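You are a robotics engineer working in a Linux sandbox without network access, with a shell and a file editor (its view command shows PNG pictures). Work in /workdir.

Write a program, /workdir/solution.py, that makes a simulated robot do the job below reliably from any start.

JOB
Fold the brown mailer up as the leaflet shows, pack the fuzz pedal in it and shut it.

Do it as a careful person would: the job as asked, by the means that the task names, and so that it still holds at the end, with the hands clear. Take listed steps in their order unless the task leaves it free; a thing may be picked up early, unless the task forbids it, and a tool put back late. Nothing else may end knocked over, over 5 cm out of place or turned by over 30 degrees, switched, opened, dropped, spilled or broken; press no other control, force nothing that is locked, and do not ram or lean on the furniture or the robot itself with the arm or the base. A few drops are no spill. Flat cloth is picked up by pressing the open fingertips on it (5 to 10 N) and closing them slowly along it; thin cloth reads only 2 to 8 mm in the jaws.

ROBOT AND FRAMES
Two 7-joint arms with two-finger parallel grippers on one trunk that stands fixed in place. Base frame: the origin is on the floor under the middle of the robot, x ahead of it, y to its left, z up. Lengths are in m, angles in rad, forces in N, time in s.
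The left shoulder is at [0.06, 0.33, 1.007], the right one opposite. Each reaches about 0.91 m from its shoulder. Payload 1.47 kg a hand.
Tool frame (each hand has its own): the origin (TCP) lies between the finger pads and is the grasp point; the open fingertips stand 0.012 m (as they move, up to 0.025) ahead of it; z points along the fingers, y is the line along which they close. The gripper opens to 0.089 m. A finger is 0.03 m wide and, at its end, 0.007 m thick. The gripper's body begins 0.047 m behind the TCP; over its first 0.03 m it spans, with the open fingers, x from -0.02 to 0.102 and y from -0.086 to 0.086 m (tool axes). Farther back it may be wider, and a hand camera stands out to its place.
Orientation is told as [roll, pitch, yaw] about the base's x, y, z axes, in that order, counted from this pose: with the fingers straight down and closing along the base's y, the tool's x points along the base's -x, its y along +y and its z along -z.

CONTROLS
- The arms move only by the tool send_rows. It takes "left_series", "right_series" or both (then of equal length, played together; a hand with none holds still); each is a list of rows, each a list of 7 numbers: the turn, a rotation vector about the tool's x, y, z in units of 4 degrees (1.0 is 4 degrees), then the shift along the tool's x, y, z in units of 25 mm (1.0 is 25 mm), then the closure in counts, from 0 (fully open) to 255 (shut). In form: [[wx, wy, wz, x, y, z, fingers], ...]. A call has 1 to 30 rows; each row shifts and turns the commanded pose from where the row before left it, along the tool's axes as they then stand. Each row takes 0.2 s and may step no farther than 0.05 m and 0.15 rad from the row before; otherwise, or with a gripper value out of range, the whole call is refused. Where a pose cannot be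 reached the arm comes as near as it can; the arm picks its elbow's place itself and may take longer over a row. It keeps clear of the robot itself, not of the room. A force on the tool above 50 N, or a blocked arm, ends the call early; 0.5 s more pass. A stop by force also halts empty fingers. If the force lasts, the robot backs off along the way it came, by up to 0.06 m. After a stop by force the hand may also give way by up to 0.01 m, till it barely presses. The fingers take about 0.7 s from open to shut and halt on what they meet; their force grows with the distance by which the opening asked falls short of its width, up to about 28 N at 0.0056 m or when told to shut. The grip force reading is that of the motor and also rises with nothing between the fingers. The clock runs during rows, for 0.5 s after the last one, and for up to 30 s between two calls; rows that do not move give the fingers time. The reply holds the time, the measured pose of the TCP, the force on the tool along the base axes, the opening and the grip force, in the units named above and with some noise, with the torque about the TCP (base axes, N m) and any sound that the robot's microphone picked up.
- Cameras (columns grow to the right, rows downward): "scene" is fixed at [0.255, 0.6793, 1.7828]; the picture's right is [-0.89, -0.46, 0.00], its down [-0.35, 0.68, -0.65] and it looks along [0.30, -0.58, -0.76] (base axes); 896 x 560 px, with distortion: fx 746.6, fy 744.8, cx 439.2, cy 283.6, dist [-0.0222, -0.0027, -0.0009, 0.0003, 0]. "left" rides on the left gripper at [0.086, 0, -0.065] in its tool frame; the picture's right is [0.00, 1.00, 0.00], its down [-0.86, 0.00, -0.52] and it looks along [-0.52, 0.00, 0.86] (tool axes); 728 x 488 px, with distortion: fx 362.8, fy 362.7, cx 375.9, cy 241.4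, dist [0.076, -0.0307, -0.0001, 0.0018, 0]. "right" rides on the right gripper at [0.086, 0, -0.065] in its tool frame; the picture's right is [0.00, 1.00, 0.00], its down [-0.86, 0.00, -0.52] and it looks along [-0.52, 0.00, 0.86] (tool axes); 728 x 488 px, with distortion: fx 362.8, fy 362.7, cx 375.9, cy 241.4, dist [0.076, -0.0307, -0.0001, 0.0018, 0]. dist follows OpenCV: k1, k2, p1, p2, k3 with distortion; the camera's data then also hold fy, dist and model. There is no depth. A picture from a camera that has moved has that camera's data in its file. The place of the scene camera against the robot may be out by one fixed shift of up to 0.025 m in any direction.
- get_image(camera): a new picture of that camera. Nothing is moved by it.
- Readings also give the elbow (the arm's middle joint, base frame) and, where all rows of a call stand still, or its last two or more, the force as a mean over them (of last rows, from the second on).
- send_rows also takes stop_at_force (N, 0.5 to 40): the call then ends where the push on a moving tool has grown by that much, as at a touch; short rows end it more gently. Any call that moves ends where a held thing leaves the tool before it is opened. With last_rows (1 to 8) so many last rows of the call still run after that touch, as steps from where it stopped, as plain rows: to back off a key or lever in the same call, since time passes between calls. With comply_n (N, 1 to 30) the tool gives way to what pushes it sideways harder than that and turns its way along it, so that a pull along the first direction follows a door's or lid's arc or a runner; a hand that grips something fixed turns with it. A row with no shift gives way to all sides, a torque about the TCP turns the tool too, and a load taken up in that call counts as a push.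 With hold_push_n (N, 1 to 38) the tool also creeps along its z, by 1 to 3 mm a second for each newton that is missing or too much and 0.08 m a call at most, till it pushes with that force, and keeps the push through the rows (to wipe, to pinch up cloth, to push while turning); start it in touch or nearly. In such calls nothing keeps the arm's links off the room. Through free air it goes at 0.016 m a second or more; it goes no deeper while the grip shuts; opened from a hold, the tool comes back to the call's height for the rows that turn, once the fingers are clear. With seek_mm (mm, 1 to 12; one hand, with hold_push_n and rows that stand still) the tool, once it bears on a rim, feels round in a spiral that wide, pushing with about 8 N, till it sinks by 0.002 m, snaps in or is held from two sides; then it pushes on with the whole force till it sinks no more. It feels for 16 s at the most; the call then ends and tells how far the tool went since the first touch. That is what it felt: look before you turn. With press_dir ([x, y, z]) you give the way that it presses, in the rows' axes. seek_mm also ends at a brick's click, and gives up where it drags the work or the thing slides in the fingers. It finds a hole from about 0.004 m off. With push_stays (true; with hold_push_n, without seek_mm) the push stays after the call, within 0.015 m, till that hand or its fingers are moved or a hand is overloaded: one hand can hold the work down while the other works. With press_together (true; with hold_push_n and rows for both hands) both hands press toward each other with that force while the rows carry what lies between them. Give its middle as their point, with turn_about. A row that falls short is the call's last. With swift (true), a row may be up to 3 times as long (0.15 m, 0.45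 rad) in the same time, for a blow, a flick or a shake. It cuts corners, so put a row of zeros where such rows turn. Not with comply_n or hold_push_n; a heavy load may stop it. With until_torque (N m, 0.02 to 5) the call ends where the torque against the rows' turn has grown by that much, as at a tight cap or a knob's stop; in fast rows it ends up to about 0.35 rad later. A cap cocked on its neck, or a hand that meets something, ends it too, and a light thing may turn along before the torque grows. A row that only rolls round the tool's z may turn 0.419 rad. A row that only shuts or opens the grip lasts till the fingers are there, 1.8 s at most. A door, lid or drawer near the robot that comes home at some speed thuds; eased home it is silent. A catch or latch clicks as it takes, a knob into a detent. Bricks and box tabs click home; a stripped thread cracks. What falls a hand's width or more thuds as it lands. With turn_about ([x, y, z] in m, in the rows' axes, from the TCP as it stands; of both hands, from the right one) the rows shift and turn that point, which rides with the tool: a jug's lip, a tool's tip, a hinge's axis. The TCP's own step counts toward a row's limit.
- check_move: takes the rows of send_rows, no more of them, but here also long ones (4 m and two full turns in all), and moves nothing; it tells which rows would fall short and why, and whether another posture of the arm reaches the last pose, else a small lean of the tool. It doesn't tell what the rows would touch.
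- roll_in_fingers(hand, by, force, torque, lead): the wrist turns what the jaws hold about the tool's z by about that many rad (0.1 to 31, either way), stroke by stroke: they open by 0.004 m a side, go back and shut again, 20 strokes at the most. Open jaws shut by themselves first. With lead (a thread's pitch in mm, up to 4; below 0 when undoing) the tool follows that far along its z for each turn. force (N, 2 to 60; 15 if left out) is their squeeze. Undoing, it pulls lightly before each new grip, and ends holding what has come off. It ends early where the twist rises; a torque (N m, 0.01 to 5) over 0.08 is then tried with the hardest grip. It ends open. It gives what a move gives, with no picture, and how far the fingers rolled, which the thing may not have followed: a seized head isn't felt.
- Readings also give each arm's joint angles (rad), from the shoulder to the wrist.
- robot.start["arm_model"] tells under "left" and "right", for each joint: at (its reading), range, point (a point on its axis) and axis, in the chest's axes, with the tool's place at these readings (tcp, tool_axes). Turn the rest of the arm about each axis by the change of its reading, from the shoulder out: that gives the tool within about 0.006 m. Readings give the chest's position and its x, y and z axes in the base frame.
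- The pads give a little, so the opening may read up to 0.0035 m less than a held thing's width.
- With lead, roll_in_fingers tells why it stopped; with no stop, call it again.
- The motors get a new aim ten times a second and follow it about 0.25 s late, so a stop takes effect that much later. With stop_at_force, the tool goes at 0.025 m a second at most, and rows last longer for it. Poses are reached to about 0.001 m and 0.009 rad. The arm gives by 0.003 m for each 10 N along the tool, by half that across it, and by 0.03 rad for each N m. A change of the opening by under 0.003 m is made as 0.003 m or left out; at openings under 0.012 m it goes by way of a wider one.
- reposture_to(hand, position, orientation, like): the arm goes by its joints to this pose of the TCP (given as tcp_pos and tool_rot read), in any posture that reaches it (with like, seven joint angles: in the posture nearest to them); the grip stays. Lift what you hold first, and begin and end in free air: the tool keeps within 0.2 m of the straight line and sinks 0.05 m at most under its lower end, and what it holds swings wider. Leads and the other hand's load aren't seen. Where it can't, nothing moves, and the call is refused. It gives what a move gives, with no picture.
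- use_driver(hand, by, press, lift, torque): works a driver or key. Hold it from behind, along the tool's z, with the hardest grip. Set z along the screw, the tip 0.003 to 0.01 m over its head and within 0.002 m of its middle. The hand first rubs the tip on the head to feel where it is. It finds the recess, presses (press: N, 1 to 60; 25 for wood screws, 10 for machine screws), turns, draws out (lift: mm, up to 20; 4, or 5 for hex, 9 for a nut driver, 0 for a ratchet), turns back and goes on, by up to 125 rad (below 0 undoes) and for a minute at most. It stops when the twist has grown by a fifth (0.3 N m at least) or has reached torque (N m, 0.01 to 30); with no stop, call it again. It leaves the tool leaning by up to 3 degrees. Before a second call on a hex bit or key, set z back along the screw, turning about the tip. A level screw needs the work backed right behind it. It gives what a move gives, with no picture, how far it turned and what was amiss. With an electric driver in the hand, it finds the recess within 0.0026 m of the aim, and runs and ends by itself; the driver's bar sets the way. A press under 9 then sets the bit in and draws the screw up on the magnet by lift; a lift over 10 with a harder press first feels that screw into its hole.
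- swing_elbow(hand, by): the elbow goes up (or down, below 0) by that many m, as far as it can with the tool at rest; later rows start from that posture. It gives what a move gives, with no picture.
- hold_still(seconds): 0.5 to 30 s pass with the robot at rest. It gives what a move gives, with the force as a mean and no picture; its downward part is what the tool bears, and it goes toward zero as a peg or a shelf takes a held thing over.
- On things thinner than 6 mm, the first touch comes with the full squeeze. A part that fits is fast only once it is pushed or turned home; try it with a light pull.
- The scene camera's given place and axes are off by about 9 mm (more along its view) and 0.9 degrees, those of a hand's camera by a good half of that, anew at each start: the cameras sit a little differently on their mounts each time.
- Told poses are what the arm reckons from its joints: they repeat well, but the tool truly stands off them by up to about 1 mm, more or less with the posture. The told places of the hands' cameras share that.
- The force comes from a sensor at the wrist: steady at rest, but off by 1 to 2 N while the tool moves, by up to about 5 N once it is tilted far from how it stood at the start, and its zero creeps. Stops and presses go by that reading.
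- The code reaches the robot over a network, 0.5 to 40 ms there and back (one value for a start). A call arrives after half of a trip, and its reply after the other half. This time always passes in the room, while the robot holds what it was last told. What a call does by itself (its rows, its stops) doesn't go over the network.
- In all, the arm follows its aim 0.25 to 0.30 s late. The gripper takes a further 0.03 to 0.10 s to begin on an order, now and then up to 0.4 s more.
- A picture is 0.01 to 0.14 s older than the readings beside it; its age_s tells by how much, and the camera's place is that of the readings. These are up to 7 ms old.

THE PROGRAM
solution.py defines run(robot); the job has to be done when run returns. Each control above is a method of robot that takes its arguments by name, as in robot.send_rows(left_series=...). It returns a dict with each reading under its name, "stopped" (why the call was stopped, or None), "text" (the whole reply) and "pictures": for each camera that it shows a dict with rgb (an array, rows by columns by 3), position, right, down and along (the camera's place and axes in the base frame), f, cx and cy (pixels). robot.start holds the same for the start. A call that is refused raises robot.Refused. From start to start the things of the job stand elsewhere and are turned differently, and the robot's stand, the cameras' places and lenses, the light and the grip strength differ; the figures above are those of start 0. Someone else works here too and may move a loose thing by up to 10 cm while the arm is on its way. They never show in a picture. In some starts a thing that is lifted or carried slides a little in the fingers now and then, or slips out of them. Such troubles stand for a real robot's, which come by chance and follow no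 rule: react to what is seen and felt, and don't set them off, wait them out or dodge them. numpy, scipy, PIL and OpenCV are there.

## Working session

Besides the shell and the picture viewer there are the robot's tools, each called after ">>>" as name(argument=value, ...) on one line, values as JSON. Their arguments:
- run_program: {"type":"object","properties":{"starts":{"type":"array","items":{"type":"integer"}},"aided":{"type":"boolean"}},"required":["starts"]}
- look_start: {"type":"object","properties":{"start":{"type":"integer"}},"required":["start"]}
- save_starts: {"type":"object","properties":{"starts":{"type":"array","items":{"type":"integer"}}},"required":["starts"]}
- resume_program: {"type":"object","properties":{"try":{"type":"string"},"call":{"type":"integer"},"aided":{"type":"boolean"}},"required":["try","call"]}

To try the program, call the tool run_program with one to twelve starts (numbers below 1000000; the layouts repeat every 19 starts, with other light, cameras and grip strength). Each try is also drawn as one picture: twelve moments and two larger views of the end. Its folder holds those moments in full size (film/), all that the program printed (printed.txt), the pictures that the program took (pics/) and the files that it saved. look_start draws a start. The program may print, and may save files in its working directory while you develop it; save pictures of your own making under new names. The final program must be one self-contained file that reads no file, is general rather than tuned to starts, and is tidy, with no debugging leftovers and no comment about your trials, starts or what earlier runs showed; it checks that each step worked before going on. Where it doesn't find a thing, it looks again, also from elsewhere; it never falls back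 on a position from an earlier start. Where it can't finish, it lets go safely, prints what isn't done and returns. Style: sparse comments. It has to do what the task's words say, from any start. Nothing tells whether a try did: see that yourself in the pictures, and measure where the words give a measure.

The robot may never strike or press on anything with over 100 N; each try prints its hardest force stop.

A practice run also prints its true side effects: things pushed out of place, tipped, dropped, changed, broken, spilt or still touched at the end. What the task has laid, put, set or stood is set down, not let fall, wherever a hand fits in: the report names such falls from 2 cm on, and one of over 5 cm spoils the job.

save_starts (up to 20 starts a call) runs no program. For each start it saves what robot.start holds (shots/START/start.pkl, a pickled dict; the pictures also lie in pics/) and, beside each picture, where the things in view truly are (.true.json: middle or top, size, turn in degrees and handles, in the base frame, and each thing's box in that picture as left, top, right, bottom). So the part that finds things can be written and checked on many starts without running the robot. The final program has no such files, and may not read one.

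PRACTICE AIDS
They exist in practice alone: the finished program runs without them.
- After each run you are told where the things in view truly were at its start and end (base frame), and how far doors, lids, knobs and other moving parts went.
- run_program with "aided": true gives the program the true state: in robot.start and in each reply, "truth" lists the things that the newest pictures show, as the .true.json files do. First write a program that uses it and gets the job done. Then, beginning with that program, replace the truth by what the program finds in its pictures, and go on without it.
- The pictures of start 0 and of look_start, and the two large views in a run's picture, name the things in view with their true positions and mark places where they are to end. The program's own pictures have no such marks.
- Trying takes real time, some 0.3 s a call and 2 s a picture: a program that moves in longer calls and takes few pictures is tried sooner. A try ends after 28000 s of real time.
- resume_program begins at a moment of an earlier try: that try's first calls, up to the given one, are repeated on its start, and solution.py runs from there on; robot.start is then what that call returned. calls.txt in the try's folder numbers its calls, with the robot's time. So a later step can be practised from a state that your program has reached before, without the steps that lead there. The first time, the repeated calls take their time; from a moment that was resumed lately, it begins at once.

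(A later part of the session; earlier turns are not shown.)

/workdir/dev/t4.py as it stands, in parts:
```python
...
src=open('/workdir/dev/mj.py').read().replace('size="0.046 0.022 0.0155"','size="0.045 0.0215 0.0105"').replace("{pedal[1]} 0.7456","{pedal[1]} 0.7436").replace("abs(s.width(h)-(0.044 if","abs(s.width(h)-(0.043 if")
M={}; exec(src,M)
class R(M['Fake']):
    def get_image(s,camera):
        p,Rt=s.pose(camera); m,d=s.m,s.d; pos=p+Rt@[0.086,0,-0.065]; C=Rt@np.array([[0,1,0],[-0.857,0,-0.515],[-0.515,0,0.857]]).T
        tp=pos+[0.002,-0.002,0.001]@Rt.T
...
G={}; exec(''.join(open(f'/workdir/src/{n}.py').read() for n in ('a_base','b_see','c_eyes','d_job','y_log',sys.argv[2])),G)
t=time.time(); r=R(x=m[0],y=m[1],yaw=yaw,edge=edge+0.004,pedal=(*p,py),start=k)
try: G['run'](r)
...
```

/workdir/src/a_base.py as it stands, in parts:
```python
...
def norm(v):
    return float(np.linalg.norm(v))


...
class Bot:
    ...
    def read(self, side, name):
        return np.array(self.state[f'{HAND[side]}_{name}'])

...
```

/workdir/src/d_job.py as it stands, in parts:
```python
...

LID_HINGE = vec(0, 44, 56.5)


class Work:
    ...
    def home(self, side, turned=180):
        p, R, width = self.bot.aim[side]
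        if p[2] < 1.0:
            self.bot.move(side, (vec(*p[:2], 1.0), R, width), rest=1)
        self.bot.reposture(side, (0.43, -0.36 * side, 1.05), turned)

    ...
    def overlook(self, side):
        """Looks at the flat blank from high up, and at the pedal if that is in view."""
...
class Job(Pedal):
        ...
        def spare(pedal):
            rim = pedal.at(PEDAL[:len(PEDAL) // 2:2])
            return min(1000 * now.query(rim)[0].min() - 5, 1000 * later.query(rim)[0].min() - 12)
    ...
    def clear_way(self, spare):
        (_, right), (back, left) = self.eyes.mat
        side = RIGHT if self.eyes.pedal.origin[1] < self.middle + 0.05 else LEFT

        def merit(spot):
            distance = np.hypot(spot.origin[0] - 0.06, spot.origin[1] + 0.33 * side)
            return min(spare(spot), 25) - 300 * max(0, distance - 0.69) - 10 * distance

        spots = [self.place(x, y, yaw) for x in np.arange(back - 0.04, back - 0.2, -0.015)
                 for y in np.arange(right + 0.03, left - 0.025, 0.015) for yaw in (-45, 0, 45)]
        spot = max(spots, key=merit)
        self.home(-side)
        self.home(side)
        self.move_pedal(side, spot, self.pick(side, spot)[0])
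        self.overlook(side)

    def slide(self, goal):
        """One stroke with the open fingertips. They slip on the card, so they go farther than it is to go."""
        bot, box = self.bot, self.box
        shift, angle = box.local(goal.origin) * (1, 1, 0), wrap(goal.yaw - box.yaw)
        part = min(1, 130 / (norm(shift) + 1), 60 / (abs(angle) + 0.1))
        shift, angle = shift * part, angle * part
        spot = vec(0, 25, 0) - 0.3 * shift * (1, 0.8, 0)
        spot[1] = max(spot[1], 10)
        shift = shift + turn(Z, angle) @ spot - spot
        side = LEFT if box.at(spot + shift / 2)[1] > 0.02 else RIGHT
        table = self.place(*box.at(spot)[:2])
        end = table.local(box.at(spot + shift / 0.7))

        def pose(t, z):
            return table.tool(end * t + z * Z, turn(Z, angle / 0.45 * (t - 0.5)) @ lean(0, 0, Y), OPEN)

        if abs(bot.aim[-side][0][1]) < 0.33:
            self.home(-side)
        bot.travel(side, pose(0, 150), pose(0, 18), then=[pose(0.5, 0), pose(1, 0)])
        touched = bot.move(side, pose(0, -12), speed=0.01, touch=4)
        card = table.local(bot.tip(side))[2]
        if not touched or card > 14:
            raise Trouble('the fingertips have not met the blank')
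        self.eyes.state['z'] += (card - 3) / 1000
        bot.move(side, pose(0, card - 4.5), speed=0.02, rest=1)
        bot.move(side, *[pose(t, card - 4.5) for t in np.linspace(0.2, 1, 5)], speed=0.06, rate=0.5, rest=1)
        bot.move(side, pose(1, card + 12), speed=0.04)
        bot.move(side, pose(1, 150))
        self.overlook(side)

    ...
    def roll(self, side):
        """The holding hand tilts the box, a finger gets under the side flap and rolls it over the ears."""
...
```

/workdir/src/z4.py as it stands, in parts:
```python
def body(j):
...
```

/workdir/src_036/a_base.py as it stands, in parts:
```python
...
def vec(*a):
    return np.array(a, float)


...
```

```bash
cd /workdir; python - <<'E'
s=open('dev/t4.py').read()
s=s.replace("M={}; exec(src,M)","src=src.replace('<geom name=\"table#\"','<geom priority=\"1\" friction=\"0.33\" name=\"table#\"')\nM={}; exec(src,M)")
s=s.replace("t=time.time(); r=R(","G['SLIP']=(0.95,0.9)\nt=time.time(); r=R(")
open('dev/t4.py','w').write(s)
s=open('src/d_job.py').read()
s=s.replace("shift / 0.7","shift / SLIP[0]").replace("angle / 0.45","angle / SLIP[1]").replace("LID_HINGE = vec(0, 44, 56.5)\n","LID_HINGE = vec(0, 44, 56.5)\nSLIP = 0.7, 0.45\n")
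open('src/d_job.py','w').write(s)
E
(timeout 550 python dev/t4.py 17 z5 > /tmp/o0.txt 2>&1 &  timeout 550 python dev/t4.py 12 z5 > /tmp/o12.txt 2>&1; wait); tail -n 20 /tmp/o0.txt /tmp/o12.txt; cut -c1-600 /tmp/w17/log.txt | head -40;  cut -c1-600 /tmp/w12/log.txt | head -5
```

```text
==> /tmp/o0.txt <==
[8] Could not yet slide the blank to the table's edge: the pedal is out of reach
[18] Could not yet slide the blank to the table's edge: the pedal is out of reach
[28] Could not yet slide the blank to the table's edge: the pedal is out of reach
[38] Could not yet slide the blank to the table's edge: the pedal is out of reach
[40] TROUBLE could not slide the blank to the table's edge
12.296705961227417

==> /tmp/o12.txt <==
[120] Could not yet slide the blank to the table's edge: the blank won't come to the table's edge
[241] Could not yet slide the blank to the table's edge: the blank won't come to the table's edge
[362] Could not yet slide the blank to the table's edge: the blank won't come to the table's edge
[483] Could not yet slide the blank to the table's edge: the blank won't come to the table's edge
[485] TROUBLE could not slide the blank to the table's edge
159.6240770816803
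1-6 t7 survey: [1]@537,-110,732/-98,P686,-204,744/-141/0 (q0.68* 3,3/-0.1) (p5,3/-0) | F l0 r0
7-8 t12 clear_way: {short: stretched} {short: stretched} {short: stretched} {short: stretched} {short: stretched} {short: stretched} {short: stretched} {short: stretched} {short: stretched} {short: stretched} {short: stretched} {short: stretched} {short: stretched} {short: stretched} {short: stretched} {short: stretched} !!Could not yet slide the blank to the table's edge: the pedal is out of reach | F l0 r0
9-10 t16 let_go:  | F l0 r0
11-16 t23 survey: (q0.68 3,3/-0.1) (p5,3/-0) | F l0 r0
17-18 t28 clear_way: {short: stretched} {short: stretched} {short: stretched} {short: stretched} {short: stretched} {short: stretched} {short: stretched} {short: stretched} {short: stretched} {short: stretched} {short: stretched} {short: stretched} {short: stretched} {short: stretched} {short: stretched} {short: stretched} !!Could not yet slide the blank to the table's edge: the pedal is out of reach | F l0 r0
19-20 t32 let_go:  | F l0 r0
21-26 t39 survey: (q0.68 3,3/-0.1) (p5,1/-1) | F l0 r0
27-28 t44 clear_way: {short: stretched} {short: stretched} {short: stretched} {short: stretched} {short: stretched} {short: stretched} {short: stretched} {short: stretched} {short: stretched} {short: stretched} {short: stretched} {short: stretched} {short: stretched} {short: stretched} {short: stretched} {short: stretched} !!Could not yet slide the blank to the table's edge: the pedal is out of reach | F l0 r0
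29-30 t48 let_go:  | F l0 r0
31-36 t55 survey: (q0.68 3,3/-0.1) (p5,3/-1) | F l0 r0
37-38 t60 clear_way: {short: stretched} {short: stretched} {short: stretched} {short: stretched} {short: stretched} {short: stretched} {short: stretched} {short: stretched} {short: stretched} {short: stretched} {short: stretched} {short: stretched} {short: stretched} {short: stretched} {short: stretched} {short: stretched} !!Could not yet slide the blank to the table's edge: the pedal is out of reach | F l0 r0
39-40 t64 let_go: !!TROUBLE could not slide the blank to the table's edge | F l0 r0
1-6 t7 survey: [1]@567,166,732/149,P773,-9,740/-16/0 (q0.78* 1,3/-0.0) (p-0,3/-1) | F l0 r0
7-120 t206 slide: [12]@491,244,732/150 (q0.54* -2,-4/-0.2) (p-) (q0.50 -1,-6/-0.1) (p-) [28]@489,247,732/151 (q0.50 -0,-7/-0.1) (p-) (q0.50 -0,-7/-0.1) (p-) (q0.49 0,-7/-0.1) (p-) [52]@487,250,732/152 (q0.49 0,-7/-0.0) (p-) (q0.49 -0,-7/-0.1) (p-) (q0.49 -0,-7/-0.1) (p-) [76]@485,252,732/153 (q0.48 -0,-7/-0.1) (p-) (q0.47 -0,-7/-0.0) (p-) (q0.48 -0,-7/-0.0) (p-) (q0.48 -0,-7/-0.1) (p-) (q0.49 -0,-7/-0.1) (p-) (q0.47 -0,-7/-0.1) (p-) !!Could not yet slide the blank to the table's edge: the blank won't come to the table's edge | F r0 l10
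121-122 t210 let_go:  | F l0 r0
123-128 t217 survey: (q0.58 0,-1/0.0) (p-1,1/-1) | F l0 r0
129-241 t411 slide: (q0.49 -0,-5/-0.1) (p-) (q0.49 -0,-6/-0.1) (p-) [149]@484,254,732/156 (q0.49 -0,-7/-0.1) (p-) (q0.48 -0,-7/-0.1) (p-) (q0.47 -0,-7/-0.1) (p-) (q0.47 0,-7/-0.1) (p-) (q0.48 0,-7/-0.1) (p-) [189]@482,256,732/158 (q0.46 0,-7/-0.1) (p-) (q0.48 0,-7/-0.1) (p-) (q0.49 -0,-7/-0.0) (p-) (q0.48 0,-7/-0.1) (p-) (q0.49 0,-7/-0.1) (p-) (q0.49 0,-6/-0.1) (p-) (q0.48 0,-7/-0.1) (p-) !!Could not yet slide the blank to the table's edge: the blank won't come to the table's edge | F r0 l10
```

```bash
cd /workdir; python - <<'E'
s=open('dev/t4.py').read()
s=s.replace("G['SLIP']=(0.95,0.9)\n","""def tele(self,goal):
    a=r.m.jnt_qposadr[r.m.body('floor').jntadr[0]]; r.d.qpos[a:a+2]=goal.origin[:2]; r.d.qpos[a+3:a+7]=np.roll(Rot.from_matrix(goal.R).as_quat(),1); self.fold['z']=0.73
    self.home(-1); self.home(1); self.overlook(1)
G['Job'].slide=tele
""")
open('dev/t4.py','w').write(s)
s=open('src/d_job.py').read()
s=s.replace("""            distance = np.hypot(spot.origin[0] - 0.06, spot.origin[1] + 0.33 * side)
            return min(spare(spot), 25) - 300 * max(0, distance - 0.69) - 10 * distance
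""","""            out = (spot.origin - (0.06, -0.33 * side, 0))[:2]
            return min(spare(spot), 25) - 1000 * max(0, norm(out - 0.1 * spot.R[:2, 0]) - 0.67) - 100 * max(0.66, norm(out))
""").replace("for yaw in (-45, 0, 45)]","for yaw in (-60, -30, 0, 30, 60)]")
open('src/d_job.py','w').write(s)
E
(timeout 550 python dev/t4.py 17 z5 > /tmp/o0.txt 2>&1 &  timeout 550 python dev/t4.py 12 z5 > /tmp/o12.txt 2>&1; wait); tail -n 20 /tmp/o0.txt /tmp/o12.txt; sed 's/{short: stretched}/{}/g' /tmp/w17/log.txt | cut -c1-500| head -40;  sed 's/{short: stretched}/{}/g' /tmp/w12/log.txt | cut -c1-300| head -3
```

```text
==> /tmp/o0.txt <==
[227] Could not yet roll over the right wall: the right wall is not rolled over
[251] Could not yet roll over the right wall: the mailer is not to be seen
[269] Could not yet roll over the right wall: the mailer is not to be seen
[287] Could not yet roll over the right wall: the mailer is not to be seen
[291] TROUBLE could not roll over the right wall
97.44495987892151

==> /tmp/o12.txt <==
[205] Could not yet roll over the right wall: the right wall is not rolled over
[247] Could not yet roll over the right wall: the right wall is not rolled over
[360] Could not yet square the back wall: the mailer is not to be seen
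[383] Could not yet square the back wall: the mailer is not to be seen
[403] Could not yet square the back wall: the mailer is not to be seen
[423] Could not yet square the back wall: the mailer is not to be seen
[427] TROUBLE could not square the back wall
191.1943006515503
1-6 t7 survey: [1]@537,-110,732/-98,P686,-204,744/-141/0 (q0.68* 3,3/-0.1) (p5,3/-0) | F l0 r0
7-24 t37 clear_way: {} {} {} {} (p-1,-4/-1) [15]P688,-206,758/-141/0 [16]P672,149,758/-150/0 [18]P672,149,740/-150/0 (p-1,-4/-0) (q0.61 -0,0/0.1) (p-) | F l0 r4
25-28 t44 tele: [25]@428,12,732/-90 (q0.53* -3,-3/-0.0) (p-) | F l0 r0
29-48 t82 lay_out: (cal6 True 0,-0/-0.0 z0.7300 edge0.349) (p-0,-0/-1) | F r0 l0
49-76 t145 crease_back: (q0.48 -0,-0/-0.0) [58]@428,14,732/-90 [61]B81,L8,@471,15,783/-90 [62]B40,L1,@437,15,761/-90 [67]<!! right Q7 4.8> [68]@425,15,732/-90,<!! right Q7 5.0> [69]<!! right Q7 5.0> [74]<!! right Q7 5.0> [75]<!! right Q7 4.9> [76]<!! right Q7 4.5> | F l16 r9
77-83 t162 see: (q0.36 0,-0/-0.1 B=40(40)) | F r0
84-92 t196 fold_front: [88]@428,15,732/-88 | F r0
93-99 t213 see: (q0.33* 0,-0/-0.1 F=2(-0)) | F r0
100-106 t233 fold_front: [102]F128,@437,14,732/-83 [103]F137 [104]F71 | F r4
107-111 t238 see: (q0.45 0,-0/-0.1 F=71(71)) | F r0
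112-128 t275 fold_back: (q0.50 0,-0/-0.1) [125]B139,L10,@432,13,732/-85 [126]B70,L-0 | F l15 r1
129-133 t280 see: (q0.53 0,-0/-0.0 B=70(70)) | F r0
134-166 t359 fold_ears: (q0.55 0,0/-0.0) [145]@448,12,732/-90 (q0.52 0,0/-0.1) [155]lF119 [156]lF143 [157]lF77 [162]lB112,@450,9,732/-91 [163]B61,lB136 [164]B68,lB74,@448,12,732/-90 | F r0 l3
167-173 t376 see: (q0.55 0,0/-0.1 lF=76(75) lB=72(72)) | F l0
174-204 t450 fold_ears: (q0.67 0,0/-0.1) (q0.54 0,-0/-0.0) [193]rF120 [194]rF145 [195]rF78 [200]rB113,@449,14,732/-89 [201]B62,rB138 [202]B70,rB74,@448,12,732/-90 | F r3 l0
205-211 t468 see: (q0.58 0,-0/0.0 rF=76(75) rB=72(72)) | F r0
212-227 t510 roll: [216]F64,@448,14,753/-90 [218]F71,rO10,rT6,rI6,@448,11,733/-90 [219]rO51 [220]F90,rF87 [221]rB89,rO88 [222]rT40 [224]rT75,rI59 [225]rT84,rI95 [226]B64 !!Could not yet roll over the right wall: the right wall is not rolled over | F r3 l1
228-237 t525 let_go:  | F r0 l0
238-242 t532 see: (q0.58 -1,0/-0.4 F=91(90) B=62(62) rO=79(89) rT=-2(87) rI=-1(93)) | F r0
243-251 t542 roll: (q0.00* -1,0/-0.4) (q0.00* -1,0/-0.4) (q0.00* -1,0/-0.4) !!Could not yet roll over the right wall: the mailer is not to be seen | F l0
252-255 t549 let_go:  | F l0 r0
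256-260 t556 see: (q0.60 -1,-0/-0.3 F=91(90) B=62(62) rO=80(89) rT=-2(87) rI=-1(93)) | F r0
261-269 t566 roll: (q0.00* -1,-0/-0.3) (q0.00* -1,-0/-0.3) (q0.00* -1,-0/-0.3) !!Could not yet roll over the right wall: the mailer is not to be seen | F l0
270-273 t573 let_go:  | F l0 r0
274-278 t580 see: (q0.58 -1,-0/-0.3 F=91(90) B=62(62) rO=80(89) rT=-2(87) rI=-1(93)) | F r0
279-287 t591 roll: (q0.00* -1,-0/-0.3) (q0.00* -1,-0/-0.3) (q0.00* -1,-0/-0.3) !!Could not yet roll over the right wall: the mailer is not to be seen | F l0
288-291 t597 let_go: !!TROUBLE could not roll over the right wall | F l0 r0
1-6 t7 survey: [1]@567,166,732/149,P773,-9,740/-16/0 (q0.78* 1,3/-0.0) (p-0,3/-1) | F l0 r0
7-26 t49 tele: [7]@491,251,732/149 [9]<!! right REACH mm 21.4> (q0.54* -8,-6/0.2) (p-) [11]@473,256,732/-176 {} {} {} {} [13]<!! right REACH mm 8.2> (q0.48* -7,-4/0.5) (p-) [15]@455,248,732/-140 {} {} {} {} [17]<!! right REACH mm 8.9> (q0.48* -2,-1/0.2) (p-) [19]@445,233,732/-105 {} {} {} {} [21]<!!
27-46 t87 lay_out: (cal6 True 0,-0/0.1 z0.7300 edge0.349) (p-3,1/0) | F r0 l0
```

```bash
cd /workdir; ls; cat mk.sh; wc -l src/*
```

```text
__pycache__
dbg
dev
mk.sh
pics
runs
shots
solution.py
src
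src_036
start0
#!/bin/bash
cd /workdir/src; for n in "$@"; do cat $n.py; done > ../solution.py; python -m py_compile ../solution.py && wc -l ../solution.py
  252 src/a_base.py
  169 src/b_see.py
  132 src/c_eyes.py
  694 src/d_job.py
   30 src/x_aid.py
   88 src/y_log.py
    5 src/z1.py
   13 src/z2.py
    5 src/z3.py
   32 src/z4.py
    1 src/z5.py
    1 src/z6.py
 1422 total
```

```bash
cd /workdir; cat src/a_base.py
```

```text
import re

import cv2
import numpy as np
from scipy.optimize import least_squares
from scipy.spatial import cKDTree
from scipy.spatial.transform import Rotation

X, Y, Z = np.eye(3)
DOWN = np.diag([-1.0, 1.0, -1.0])
LEFT, RIGHT = -1, 1
HAND = {LEFT: 'left', RIGHT: 'right'}
OPEN = 88.9
EASY_POSTURE = (1.1, -0.5, -0.8, 2.1, -0.35, 1.37)


class Trouble(Exception):
    pass


def vec(*a):
    return np.array(a, float)


def norm(v):
    return float(np.linalg.norm(v))


def unit(v):
    return np.asarray(v, float) / norm(v)


def sin(a):
    return np.sin(np.radians(a))


def cos(a):
    return np.cos(np.radians(a))


def wrap(a):
    return (a + 180) % 360 - 180


def spin(v):
    a = norm(v) + 1e-12
    K = np.array([[0, -v[2], v[1]], [v[2], 0, -v[0]], [-v[1], v[0], 0]]) / a
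    return np.eye(3) + np.sin(a) * K + (1 - np.cos(a)) * K @ K


def turn(axis, a):
    return spin(np.asarray(axis, float) * np.radians(a))


def rotvec(R):
    return Rotation.from_matrix(R).as_rotvec()


def axes(z, x):
    z = unit(z)
    x = unit(x - z * (x @ z))
    return np.column_stack([x, np.cross(z, x), z])


def lean(du, dv, camera):
    """Tool axes for a hand that leans by du, dv degrees from upright, its camera on the given side."""
    return axes(-vec(sin(du) / cos(du), sin(dv) / cos(dv), 1), camera)


def upright(R):
    k = np.cross(R[:, 2], -Z)
    return spin(k / (norm(k) + 1e-12) * np.arccos(np.clip(-R[2, 2], -1, 1))) @ R


def ahead(width):
    """How far the fingertips stand ahead of the TCP at this opening, in mm."""
    return np.sqrt(55.0 ** 2 - (width / 2 - 9.0) ** 2) - 29.74


def backed(pose, mm):
    return pose[0] - pose[1][:, 2] * mm / 1000, pose[1], pose[2]


def raised(pose, mm):
    return pose[0] + Z * mm / 1000, pose[1], pose[2]


def plane(xs, ys, z):
    return np.stack(np.broadcast_arrays(xs[:, None], ys[None], z), -1)


class Frame:
    """A frame in the base frame. Places in it are in mm."""

    def __init__(self, origin, R):
        self.origin, self.R = np.asarray(origin, float), R

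    @property
    def yaw(self):
        return float(np.degrees(np.arctan2(self.R[1, 0], self.R[0, 0])))

    def at(self, p):
        return self.origin + np.asarray(p, float) @ self.R.T / 1000

    def local(self, p):
        return (np.asarray(p, float) - self.origin) @ self.R * 1000

    def moved(self, shift, R=np.eye(3), about=(0, 0, 0)):
        return Frame(self.at(np.add(shift, about) - R @ about), self.R @ R)

    def toward(self, other, share):
        return Frame(self.origin + share * (other.origin - self.origin), self.R @ turn(Z, share * wrap(other.yaw - self.yaw)))

    def tool(self, tip, R, width=0):
        R = self.R @ R
        return self.at(tip) - R[:, 2] * ahead(width) / 1000, R, width


class Arm:
    def __init__(self, model, chest):
        self.at, self.range = np.array(model['at']), np.array(model['range'])
        self.point = np.array(model['point']) + chest
        self.axis = np.array([unit(a) for a in model['axis']])
        self.tcp = np.array(model['tcp']) + chest
        self.R = Rotation.from_matrix(np.array(model['tool_axes']).T).as_matrix()

    def forward(self, q):
        R, t, points, dirs = np.eye(3), np.zeros(3), [], []
        for axis, point, angle in zip(self.axis, self.point, q - self.at):
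            points.append(R @ point + t)
            dirs.append(R @ axis)
            step = spin(axis * angle)
            t, R = t + R @ (point - step @ point), R @ step
        return R @ self.tcp + t, R @ self.R, np.array(points), np.array(dirs)

    def follow(self, q, pose):
        """Joint angles near q for the pose. The last joint may pass its limits."""
        q = np.array(q, float)
        for _ in range(10):
            p, R, points, dirs = self.forward(q)
            error = np.r_[pose[0] - p, 0.3 * rotvec(pose[1] @ R.T)]
            if np.abs(error).max() < 1e-4:
                break
            J = np.vstack([np.cross(dirs, p - points).T, 0.3 * dirs.T])
            step = J.T @ np.linalg.solve(J @ J.T + 1e-4 * np.eye(6), error)
            q += step * min(1, 0.3 / np.abs(step).max())
            q[:6] = np.clip(q[:6], self.range[:6, 0], self.range[:6, 1])
        return q


class Bot:
    """Moves the hands through poses (TCP, tool axes, opening in mm)."""

    def __init__(self, robot):
        self.robot, self.state = robot, robot.start
        chest = np.array(self.state['chest position'])
        self.arm = {s: Arm(self.state['arm_model'][h], chest) for s, h in HAND.items()}
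        self.aim = {s: self.pose(s) for s in HAND}
        self.clicks = 0

    def read(self, side, name):
        return np.array(self.state[f'{HAND[side]}_{name}'])

    def width(self, side):
        return 1000 * float(self.read(side, 'grip_width'))

    def pose(self, side):
        R = Rotation.from_euler('xyz', self.read(side, 'tool_rot')).as_matrix() @ DOWN
        return self.read(side, 'tcp_pos'), R, self.width(side)

    def tip(self, side):
        p, R, width = self.pose(side)
        return p + R[:, 2] * ahead(width) / 1000

    def path(self, side, way, speed=0.2, rate=0.65):
        path = [self.aim[side]]
        for p, R, width in way:
            p0, R0, width0 = path[-1]
            rv = rotvec(R0.T @ R)
            n = int(max(norm(p - p0) / speed, norm(rv) / rate) / 0.2 - 1e-6) + 1
            path += [(p0 + (p - p0) * t, R0 @ spin(rv * t), width0 + (width - width0) * t)
                     for t in np.arange(1, n + 1) / n]
        return path[1:]

    def rows(self, side, path):
        rows = []
        for (p0, R0, _), (p, R, width) in zip([self.aim[side]] + path, path):
            rows.append(np.r_[np.degrees(rotvec(R0.T @ R)) / 4, (p - p0) @ R0 / 0.025,
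                              np.clip(255 * (1 - width / OPEN), 0, 255)].tolist())
        return {HAND[side] + '_series': rows}

    def move(self, side, *way, speed=0.2, rate=0.65, rest=0, touch=None, carrying=False):
        """Returns whether a touch, if one was asked for, ended the move."""
        path = self.path(side, way, speed, rate)
        path += path[-1:] * rest
        while path:
            part, options = path[:30], {'stop_at_force': touch} if touch else {}
            self.state = self.robot.send_rows(**self.rows(side, part), **options)
            self.clicks += 'click' in self.state['text']
            stopped = self.state['stopped'] or ('out of reach' if 'short by' in self.state['text'] else '')
            if not stopped:
                self.aim[side], path = part[-1], path[30:]
                continue
            row = re.search(r'in row (\d+)', stopped)
            done = int(row[1]) if row else len(part)
            self.aim[side] = (*self.pose(side)[:2], part[done - 1][2])
            if 'left the tool' in stopped and not carrying:
                path = self.path(side, path[done:] or part[-1:], 0.24, 0.74)
            elif touch and 'as much as was asked' in stopped:
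                return True
            else:
                raise Trouble(f'the {HAND[side]} hand was stopped: {stopped}')
        return False

    def grip(self, side, width):
        p, R, now = self.aim[side]
        self.move(side, (p, R, width), rest=2 + int(abs(width - now) / 25))

    def reposture(self, side, position, turned):
        """Goes there in an easy posture, fingers down, the camera turned inward and round by so many degrees."""
        self.state = self.robot.reposture_to(
            hand=HAND[side], position=list(position), orientation=[0, 0, float(np.radians(wrap(-side * turned)))],
            like=[*EASY_POSTURE, float(np.radians(turned - 155))])
        self.aim[side] = (*self.pose(side)[:2], self.aim[side][2])

    def possible(self, side, way):
        return 'short' not in self.robot.check_move(**self.rows(side, way[:30]))['text']

    def round_way(self, side, goal, then=()):
        """Waypoints to the goal, turning the way that leaves the wrist room for the poses to follow; or None."""
        p0, R0, _ = self.aim[side]
        p, R, width = goal
        quat = Rotation.from_matrix(R @ R0.T).as_quat()
        twist = wrap(np.degrees(2 * np.arctan2(quat[2], quat[3])))
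        ways = []
        for a in (twist, twist - np.copysign(360, twist)):
            n = int(abs(a) / 25) + 2
            tilt = rotvec(R0.T @ turn(Z, -a) @ R)
            way = [(p0 + (p - p0) * t, turn(Z, a * t) @ R0 @ spin(tilt * t), width) for t in np.arange(1, n + 1) / n]
            q, rolls = self.read(side, 'joint angles'), []
            for pose in way + list(then):
                q = self.arm[side].follow(q, pose)
                rolls.append(abs(q[6]))
            ways.append((max(2.9, *rolls[n - 1:]), way))
        ways = [way for _, way in sorted(ways, key=lambda w: w[0])]
        return next((way for way in ways if self.possible(side, way + list(then))), None)

    def travel(self, side, goal, *way, then=(), rest=0):
        first = self.round_way(side, goal, [*way, *then])
        if not first:
            raise Trouble(f'the {HAND[side]} hand has no way to its work')
        self.move(side, *first, *way, rest=rest)
```

```bash
cd /workdir; cat src/b_see.py
```

```text
def both_sides(half):
    return half + [(-u, v) for u, v in half[::-1]]


def slab(outline, height):
    """Lower and upper rim of a flat piece, with a point every few mm."""
    corners = np.array(outline, float)
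    rim = np.vstack([np.linspace(a, b, int(norm(b - a) / 5) + 1, endpoint=False)
                     for a, b in zip(corners, np.roll(corners, -1, 0))])
    return np.array([np.c_[rim, np.full(len(rim), z)] for z in (0, height)])


def blank_panels():
    """For each panel: the one it hangs on, its crease (point, direction) and its shape on the flat blank, in mm.
    The first axis runs to the right, the second toward the lid."""
    panels = {
        'floor': (None, (0, 0), X, both_sides([(75.5, -44), (75.5, 44)])),
        'front': ('floor', (0, -44), -X, both_sides([(4, -89.8), (8.7, -93.5), (10.7, -99.7), (73.3, -99.7), (73.3, -44)])),
        'back': ('floor', (0, 44), X, both_sides([(73.3, 44), (73.3, 99)])),
        'lid': ('back', (0, 99), X, both_sides([(66, 99), (66, 184)])),
        'tuck': ('lid', (0, 184), X, both_sides([(60.7, 184), (60.7, 212), (58.5, 220.5), (53, 227.6), (46, 231.7), (38, 233.3)]))}
    ear = [(72.3, 47.5), (113.1, 47.5), (113.1, 81.4), (87, 97), (72.3, 97.8)]
    right = {
        'outer wall': ('floor', 75.5, [(75.5, -46.1), (131, -46.1), (131, 46.1), (75.5, 46.1)]),
        'wall top': ('outer wall', 131, [(131, -44), (137.2, -44), (137.2, 44), (131, 44)]),
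        'inner wall': ('wall top', 137.2, [(137.2, -41.7), (191.4, -39.1), (191.4, -10), (194, -8), (194, 8),
                                           (191.4, 10), (191.4, 39.1), (137.2, 41.7)]),
        'front ear': ('front', 72.3, [(u, -v) for u, v in ear]),
        'back ear': ('back', 72.3, ear),
        'wing': ('lid', 64.5, [(64.5, 101), (76, 103.9), (87, 109.8), (97, 118.3), (105, 128.4), (111.3, 139),
                               (111.3, 162), (64.5, 178.7)])}
    for side in HAND:
        for name, (parent, crease, outline) in right.items():
            panels[name, side] = ((parent, side) if parent in right else parent, (side * crease, 0), -side * Y,
                                  [(side * u, v) for u, v in outline])
    return {name: (parent, vec(*point, 1.5), axis, slab(outline, 3)) for name, (parent, point, axis, outline) in panels.items()}


PANELS = blank_panels()
CREASES = list(PANELS)[1:]
PEDAL = slab(both_sides([(43, -21.5), (45, -19.5), (45, 19.5), (43, 21.5)]), 21).reshape(-1, 3)
PEDAL_ON_ITS_SIDE = PEDAL * (1, 21 / 43, 43 / 21)
CARD_TONE = 0.76


def frame_of(state):
    return Frame((state['x'], state['y'], state['z']), turn(Z, state['yaw']))


def mailer_shape(state):
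    frames, shape = {None: frame_of(state)}, []
    for name, (parent, point, axis, rims) in PANELS.items():
        frames[name] = frames[parent].moved((0, 0, 0), turn(axis, state.get(name, 0)), point)
        shape.append(frames[name].at(rims))
    return shape


def sample(image, at, outside=0):
    at = np.clip(at, -9, 9999).astype(np.float32)
    return cv2.remap(image, at[..., 0], at[..., 1], cv2.INTER_LINEAR, borderValue=outside)


class Shot:
    """A picture of a hand's camera, with white as 1. The errors of the camera's mount are part of a state."""

    def __init__(self, side, picture, white):
        self.side, self.picture = side, picture
        rgb = np.float32(picture['rgb'] / white)
        fine = cv2.GaussianBlur(rgb, (0, 0), 0.6)
        self.red, self.rest = fine[..., 0], fine[..., 1:].mean(2)
        self.rgb = cv2.GaussianBlur(rgb, (0, 0), 1.0) + 0.01
        r, g, b = np.moveaxis(self.rgb, 2, 0)
        self.tone = (g + b) / (2 * r)
        self.orange = np.float32((g < 0.76 * r) & (r - g > 1.3 * (g - b)) & (r - g < 3.2 * (g - b)) & (r > 0.25))
        self.blue = np.float32((b > 1.3 * r) & (b > 1.08 * g) & (b > 0.25))
        self.brown = np.float32((g > 0.76 * r) & (self.tone < CARD_TONE + 0.05) & (g > b) & (r > 0.15))
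        self.votes = self.brown - ((self.tone > 0.94) & (b > 0.3))

    def camera(self, state):
        error = np.array([state[self.side, i] for i in range(6)])
        R = np.column_stack([self.picture[name] for name in ('right', 'down', 'along')])
        return self.picture['position'] + R @ error[:3], R @ spin(error[3:])

    def project(self, points, state):
        picture, (position, R) = self.picture, self.camera(state)
        x, y, z = np.moveaxis((points - position) @ R, -1, 0)
        x, y = (np.clip(a / np.maximum(z, 0.01), -1.4, 1.4) for a in (x, y))
        k1, k2, p1, p2, k3 = picture['dist']
        r2 = np.minimum(x * x + y * y, 2)
        scale = 1 + r2 * (k1 + r2 * (k2 + r2 * k3))
        u, v = x * scale + 2 * p1 * x * y + p2 * (r2 + 2 * x * x), y * scale + p1 * (r2 + 2 * y * y) + 2 * p2 * x * y
        return np.stack([picture['f'] * u + picture['cx'], picture['fy'] * v + picture['cy']], -1)

    def cover(self, shape, state):
        mask = np.zeros(self.red.shape, np.uint8)
        for rims in shape:
            low, high = self.project(rims, state)
            for t in np.linspace(0, 1, int(np.clip(np.abs(high - low).max(), 2, 40))):
                cv2.fillPoly(mask, [np.int32(8 * (low + t * (high - low)))], 1, shift=3)
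        return mask

    def conflict(self, shape, state):
        """How much mat shows inside the shape, and how much card just outside it."""
        mask = self.cover(shape, state)
        inner, near, far = cv2.erode(mask, np.ones((5, 5))), *(cv2.dilate(mask, np.ones((n, n))) for n in (7, 27))
        return ((self.blue * inner).sum() + (self.brown * (far - near)).sum()) / ((far - near).sum() + 1)

    def edges(self, shape, state, reach):
        """Points of the shape's outline, their outward directions, and how far out the picture has that edge."""
        mask = self.cover(shape, state)
        own = (mask > 0) & (np.abs(self.tone - CARD_TONE) < 0.12)
        if own.sum() < 200:
            return np.zeros((3, 0), int), np.zeros((0, 2)), np.zeros(0)
        level, contrast = np.median(self.red[own]), self.rest - np.median(self.tone[own]) * self.red
        starts = np.cumsum([0] + [rims.shape[1] for rims in shape])
        first = np.arange(starts[-1])
        second = first + 1
        second[starts[1:] - 1] = starts[:-1]
        at = self.project(np.concatenate(shape, 1), state)
        along = (at[:, second] - at[:, first]).mean(0)
        long = np.linalg.norm(along, axis=1) > 1.2
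        first, second, along = (np.concatenate([a[long], b[long]]) for a, b in ((first, first), (second, second), (along, -along)))
        out = along[:, ::-1] * (1, -1) / np.linalg.norm(along, axis=1)[:, None]
        rim = ((at[1, first] - at[0, first]) * out).sum(1) > 0
        points = np.array([rim, first, second])
        middle = (at[points[0], first] + at[points[0], second]) / 2
        free = sample(mask, middle[:, None] + out[:, None] * vec(2, 3.5, 5)[:, None], 1).max(1) == 0
        points, out, middle = points[:, free], out[free], middle[free]
        if not free.any():
            return points, out, np.zeros(0)
        steps = np.arange(-reach - 2.5, reach + 2.6, 0.5)
        line = sample(contrast, middle[:, None] + out[:, None] * steps[:, None], np.nan)
        line = np.lib.stride_tricks.sliding_window_view(line, 11, axis=1)
        inner, outer = line[..., 0], line[..., -1]
        good = (outer > 0.12 * level) & (np.abs(inner) < 0.35 * outer)
        score = np.where(good, (line[..., 6] - line[..., 4]) / (1 + (steps[5:-5] / reach) ** 2), 0)
        best = score.argmax(1)
        line = line[np.arange(len(best)), best]
        share = (line - line[:, :1]) / np.maximum(line[:, -1:] - line[:, :1], 1e-3)
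        offset = steps[5:-5][best] + 2.75 - 0.5 * share.sum(1)
        return points, out, np.where(score.max(1) > 0.02 * level, offset, np.nan)


def fit(shots, state, spread):
    """Fits the mailer's outline to the pictures by the values named in spread. Also gives the share of it that then agrees."""
    state, names, sigma = dict(state), list(spread), np.array(list(spread.values()), float)
    prior = np.array([state[name] for name in names])

    def across(state):
        points, parts = np.concatenate(mailer_shape(state), 1), []
        for shot, ((rim, first, second), out, _) in zip(shots, found):
            parts.append((shot.project((points[rim, first] + points[rim, second]) / 2, state) * out).sum(1))
        return np.concatenate(parts)[seen]

    for reach in (16, 10, 6, 4, 3, 3):
        shape = mailer_shape(state)
        found = [shot.edges(shape, state, reach) for shot in shots]
        offset = np.concatenate([edge[2] for edge in found])
        seen = np.isfinite(offset)
        now, offset = across(state), offset[seen]
        J = np.column_stack([(across({**state, name: state[name] + 0.01 * s}) - now) * 100 for name, s in zip(names, sigma)])
        drift, step = (np.array([state[name] for name in names]) - prior) / sigma, np.zeros(len(names))
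        for _ in range(6):
            weight = 0.4 / (1 + ((offset - J @ step) / (reach / 4)) ** 2) ** 2
            step = np.linalg.solve(J.T * weight @ J + np.eye(len(names)), J.T * weight @ offset - drift)
        state.update(zip(names, prior + (drift + step) * sigma))
    return state, (np.abs(offset - J @ step) < 1.2).sum() / (len(seen) + 30)
```

```bash
cd /workdir; cat src/c_eyes.py
```

```text
MOUNTS = {(side, i): 0.005 if i < 3 else 0.01 for side in HAND for i in range(6)}
PLACE = {'x': 0.01, 'y': 0.01, 'yaw': 3}


class Eyes:
    """Keeps what is known of the mailer (its place and the angles of its creases), the pedal and the table."""

    def __init__(self, robot):
        self.robot, self.white, self.calibrated = robot, {}, False
        # The table's height starts as a guess: it is fitted to the pictures and then felt.
        self.state = {'x': 0.55, 'y': 0.05, 'z': 0.73, 'yaw': 0, **dict.fromkeys([*CREASES, *MOUNTS], 0)}
        self.pedal = self.mat = self.edge = None

    def shoot(self, side):
        picture = self.robot.get_image(camera=HAND[side])['pictures'][HAND[side]]
        if side not in self.white:
            rgb = cv2.GaussianBlur(np.float32(picture['rgb']), (0, 0), 1.0)
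            self.white[side] = np.median(rgb[rgb.min(2) >= np.percentile(rgb.min(2), 93)], 0)
        return Shot(side, picture, self.white[side])

    def from_above(self, shots, name, grid):
        return np.array([sample(getattr(shot, name), shot.project(grid, self.state)) for shot in shots])

    def search(self, shots, radius):
        """The likeliest places of the mailer, folded as it is, within this radius of where it was."""
        shape = mailer_shape({**self.state, 'x': 0, 'y': 0, 'yaw': 0})
        points = np.concatenate([0.8 * rims[1] + 0.2 * rims[1].mean(0) for rims in shape])[::8]
        votes = [cv2.GaussianBlur(shot.votes, (0, 0), 3) for shot in shots]

        def ranked(x, y, yaws, radius, step):
            steps = np.arange(-radius, radius + step / 2, step)
            spots, rows = plane(x + steps, y + steps, 0).reshape(-1, 3), []
            for yaw in yaws:
                cloud = spots[:, None] + points @ turn(Z, yaw).T
                score = sum(sample(v, shot.project(cloud, self.state)).sum(1) for shot, v in zip(shots, votes))
                rows.append((score.max(), *spots[score.argmax(), :2], yaw))
            return sorted(rows, reverse=True)

        rough = ranked(self.state['x'], self.state['y'], range(0, 360, 10), radius, 0.02)[:6]
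        fine = [ranked(x, y, yaw + np.arange(-6, 7, 3), 0.02, 0.005)[0] for _, x, y, yaw in rough]
        return [{**self.state, 'x': x, 'y': y, 'yaw': wrap(yaw)} for _, x, y, yaw in fine]

    def settle(self, shots, state, doubt, spread):
        """Fits the mailer from this state on, trying all angles for the creases in doubt. Gives quality and state."""
        def score(name, angle):
            shape = mailer_shape({**state, name: angle})
            return sum((shot.cover(shape, state) * shot.votes).sum() for shot in shots) - 10 * abs(angle - state[name])

        spread = {**PLACE, **spread, **dict.fromkeys(doubt, 6)}
        state, agree = fit(shots, state, spread)
        for name in 2 * list(doubt):
            angle = max(range(-60 if name == 'lid' else 0, 97, 6), key=lambda a: score(name, a))
            if score(name, angle) > score(name, state[name]) + 150:
                state, agree = fit(shots, {**state, name: angle}, spread)
        conflict = np.mean([shot.conflict(mailer_shape(state), state) for shot in shots])
        return agree * max(0, 1 - 4 * conflict), state

    def find_mailer(self, shots, doubt=(), radius=0.14):
        """Updates the state, the creases in doubt from scratch. Returns whether the pictures bear it out."""
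        spread = {name: 3 if self.state[name] else 0.5 for name in CREASES}
        if not self.calibrated:
            self.state.update(dict.fromkeys(MOUNTS, 0))
            spread.update(MOUNTS, z=0.0002 if self.mat else 0.02)
        fits = [self.settle(shots, self.state, doubt, spread)] if self.mat else []
        if not fits or fits[0][0] < 0.35:
            fits += [self.settle(shots, state, doubt, spread) for state in self.search(shots, radius)]
        quality, state = max(fits, key=lambda f: f[0])
        if quality > 0.2:
            self.state.update({name: value for name, value in state.items() if self.state[name] or name not in CREASES or name in doubt})
        return quality > 0.2

    def calibrate(self, shots):
        """Finds the errors of the cameras' mounts from views of the blank from several sides."""
        state, agree = fit(shots, self.state, {**PLACE, **MOUNTS})
        self.calibrated = max(shot.conflict(mailer_shape(state), state) for shot in shots) < 0.06 and agree > 0.4
        if self.calibrated:
            self.state.update(state)
            self.find_edge(shots)

    def find_mat(self, shots):
        xs, ys = (self.state[name] + np.arange(-0.6, 0.6, 0.002) for name in 'xy')
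        grid = plane(xs, ys, self.state['z'])
        blue = cv2.morphologyEx(np.uint8(self.from_above(shots, 'blue', grid).max(0) > 0.5), cv2.MORPH_OPEN, np.ones((5, 5)))
        both = blue.copy()
        for rims in mailer_shape(self.state):
            cv2.fillPoly(both, [np.int32((rims[0, :, 1::-1] - (ys[0], xs[0])) / 0.002)], 1)
        labels = cv2.connectedComponents(cv2.dilate(both, np.ones((5, 5))))[1]
        spots = grid[(labels == labels[300, 300]) & (blue > 0), :2]
        if len(spots) > 10000:
            self.mat = np.percentile(spots, [0.1, 99.9], axis=0).tolist()
        return self.mat and self.find_edge(shots)

    def find_edge(self, shots):
        """The table's near edge is where the pale strip in front of the mat ends."""
        (front, right), (_, left) = self.mat
        xs = front + 0.01 - np.arange(0, 0.1, 0.0005)
        rgb = self.from_above(shots, 'rgb', plane(xs, np.arange(right, left, 0.004), self.state['z'] - 0.002))
        seen = (rgb.max(3) > 0).sum((0, 2))
        pale = ((rgb.min(3) > 0.55) & (rgb.min(3) > 0.88 * rgb.max(3))).sum((0, 2)) / (seen + 10)
        end = np.argmax((pale < pale[:60].max() / 2) & (np.arange(len(xs)) > pale[:60].argmax()))
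        if pale[:60].max() > 0.1 and end and seen[end:end + 6].min() > 20:
            self.edge = float(xs[end])
        return self.edge

    def find_pedal(self, shots):
        """Fits the pedal's body to the extents of an orange blob. Returns whether it was seen."""
        (front, right), (back, left) = self.mat
        table = self.state['z']
        grid = plane(np.arange(front - 0.08, back + 0.12, 0.0015), np.arange(right - 0.08, left + 0.08, 0.0015), table + 0.02)
        around = np.array([(cos(a), sin(a), 0) for a in range(0, 360, 10)]).T

        def misfit(place, body, eye, extents):
            rays = Frame((*place[:2], table), turn(Z, place[2])).at(body) - eye
            return 1000 * (((eye + rays * (table + 0.02 - eye[2]) / rays[:, 2:]) @ around).max(0) - extents)

        fits = []
        for shot, orange in zip(shots, self.from_above(shots, 'orange', grid)):
            mask = cv2.morphologyEx(np.uint8(orange > 0.5), cv2.MORPH_OPEN, np.ones((3, 3)))
            count, labels = cv2.connectedComponents(cv2.morphologyEx(mask, cv2.MORPH_CLOSE, np.ones((5, 5))))
            for label in np.flatnonzero(np.bincount(labels.ravel(), minlength=count) > 500)[1:]:
                blob, eye = grid[labels == label], shot.camera(self.state)[0]
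                (x, y), (a, b), yaw = cv2.minAreaRect(np.float32(blob[:, :2]))
                for body, handicap in ((PEDAL, 0), (PEDAL_ON_ITS_SIDE, 1)):
                    found = least_squares(misfit, (x, y, yaw + 90 * (b > a)), x_scale=(0.001, 0.001, 1), loss='soft_l1',
                                          args=(body, eye, (blob @ around).max(0)))
                    fits.append((np.abs(found.fun).mean() + handicap, *found.x))
        error, x, y, yaw = min(fits, default=[np.inf] * 4)
        if error < 4:
            self.pedal = Frame((x, y, table), turn(Z, yaw))
        return error < 4
```

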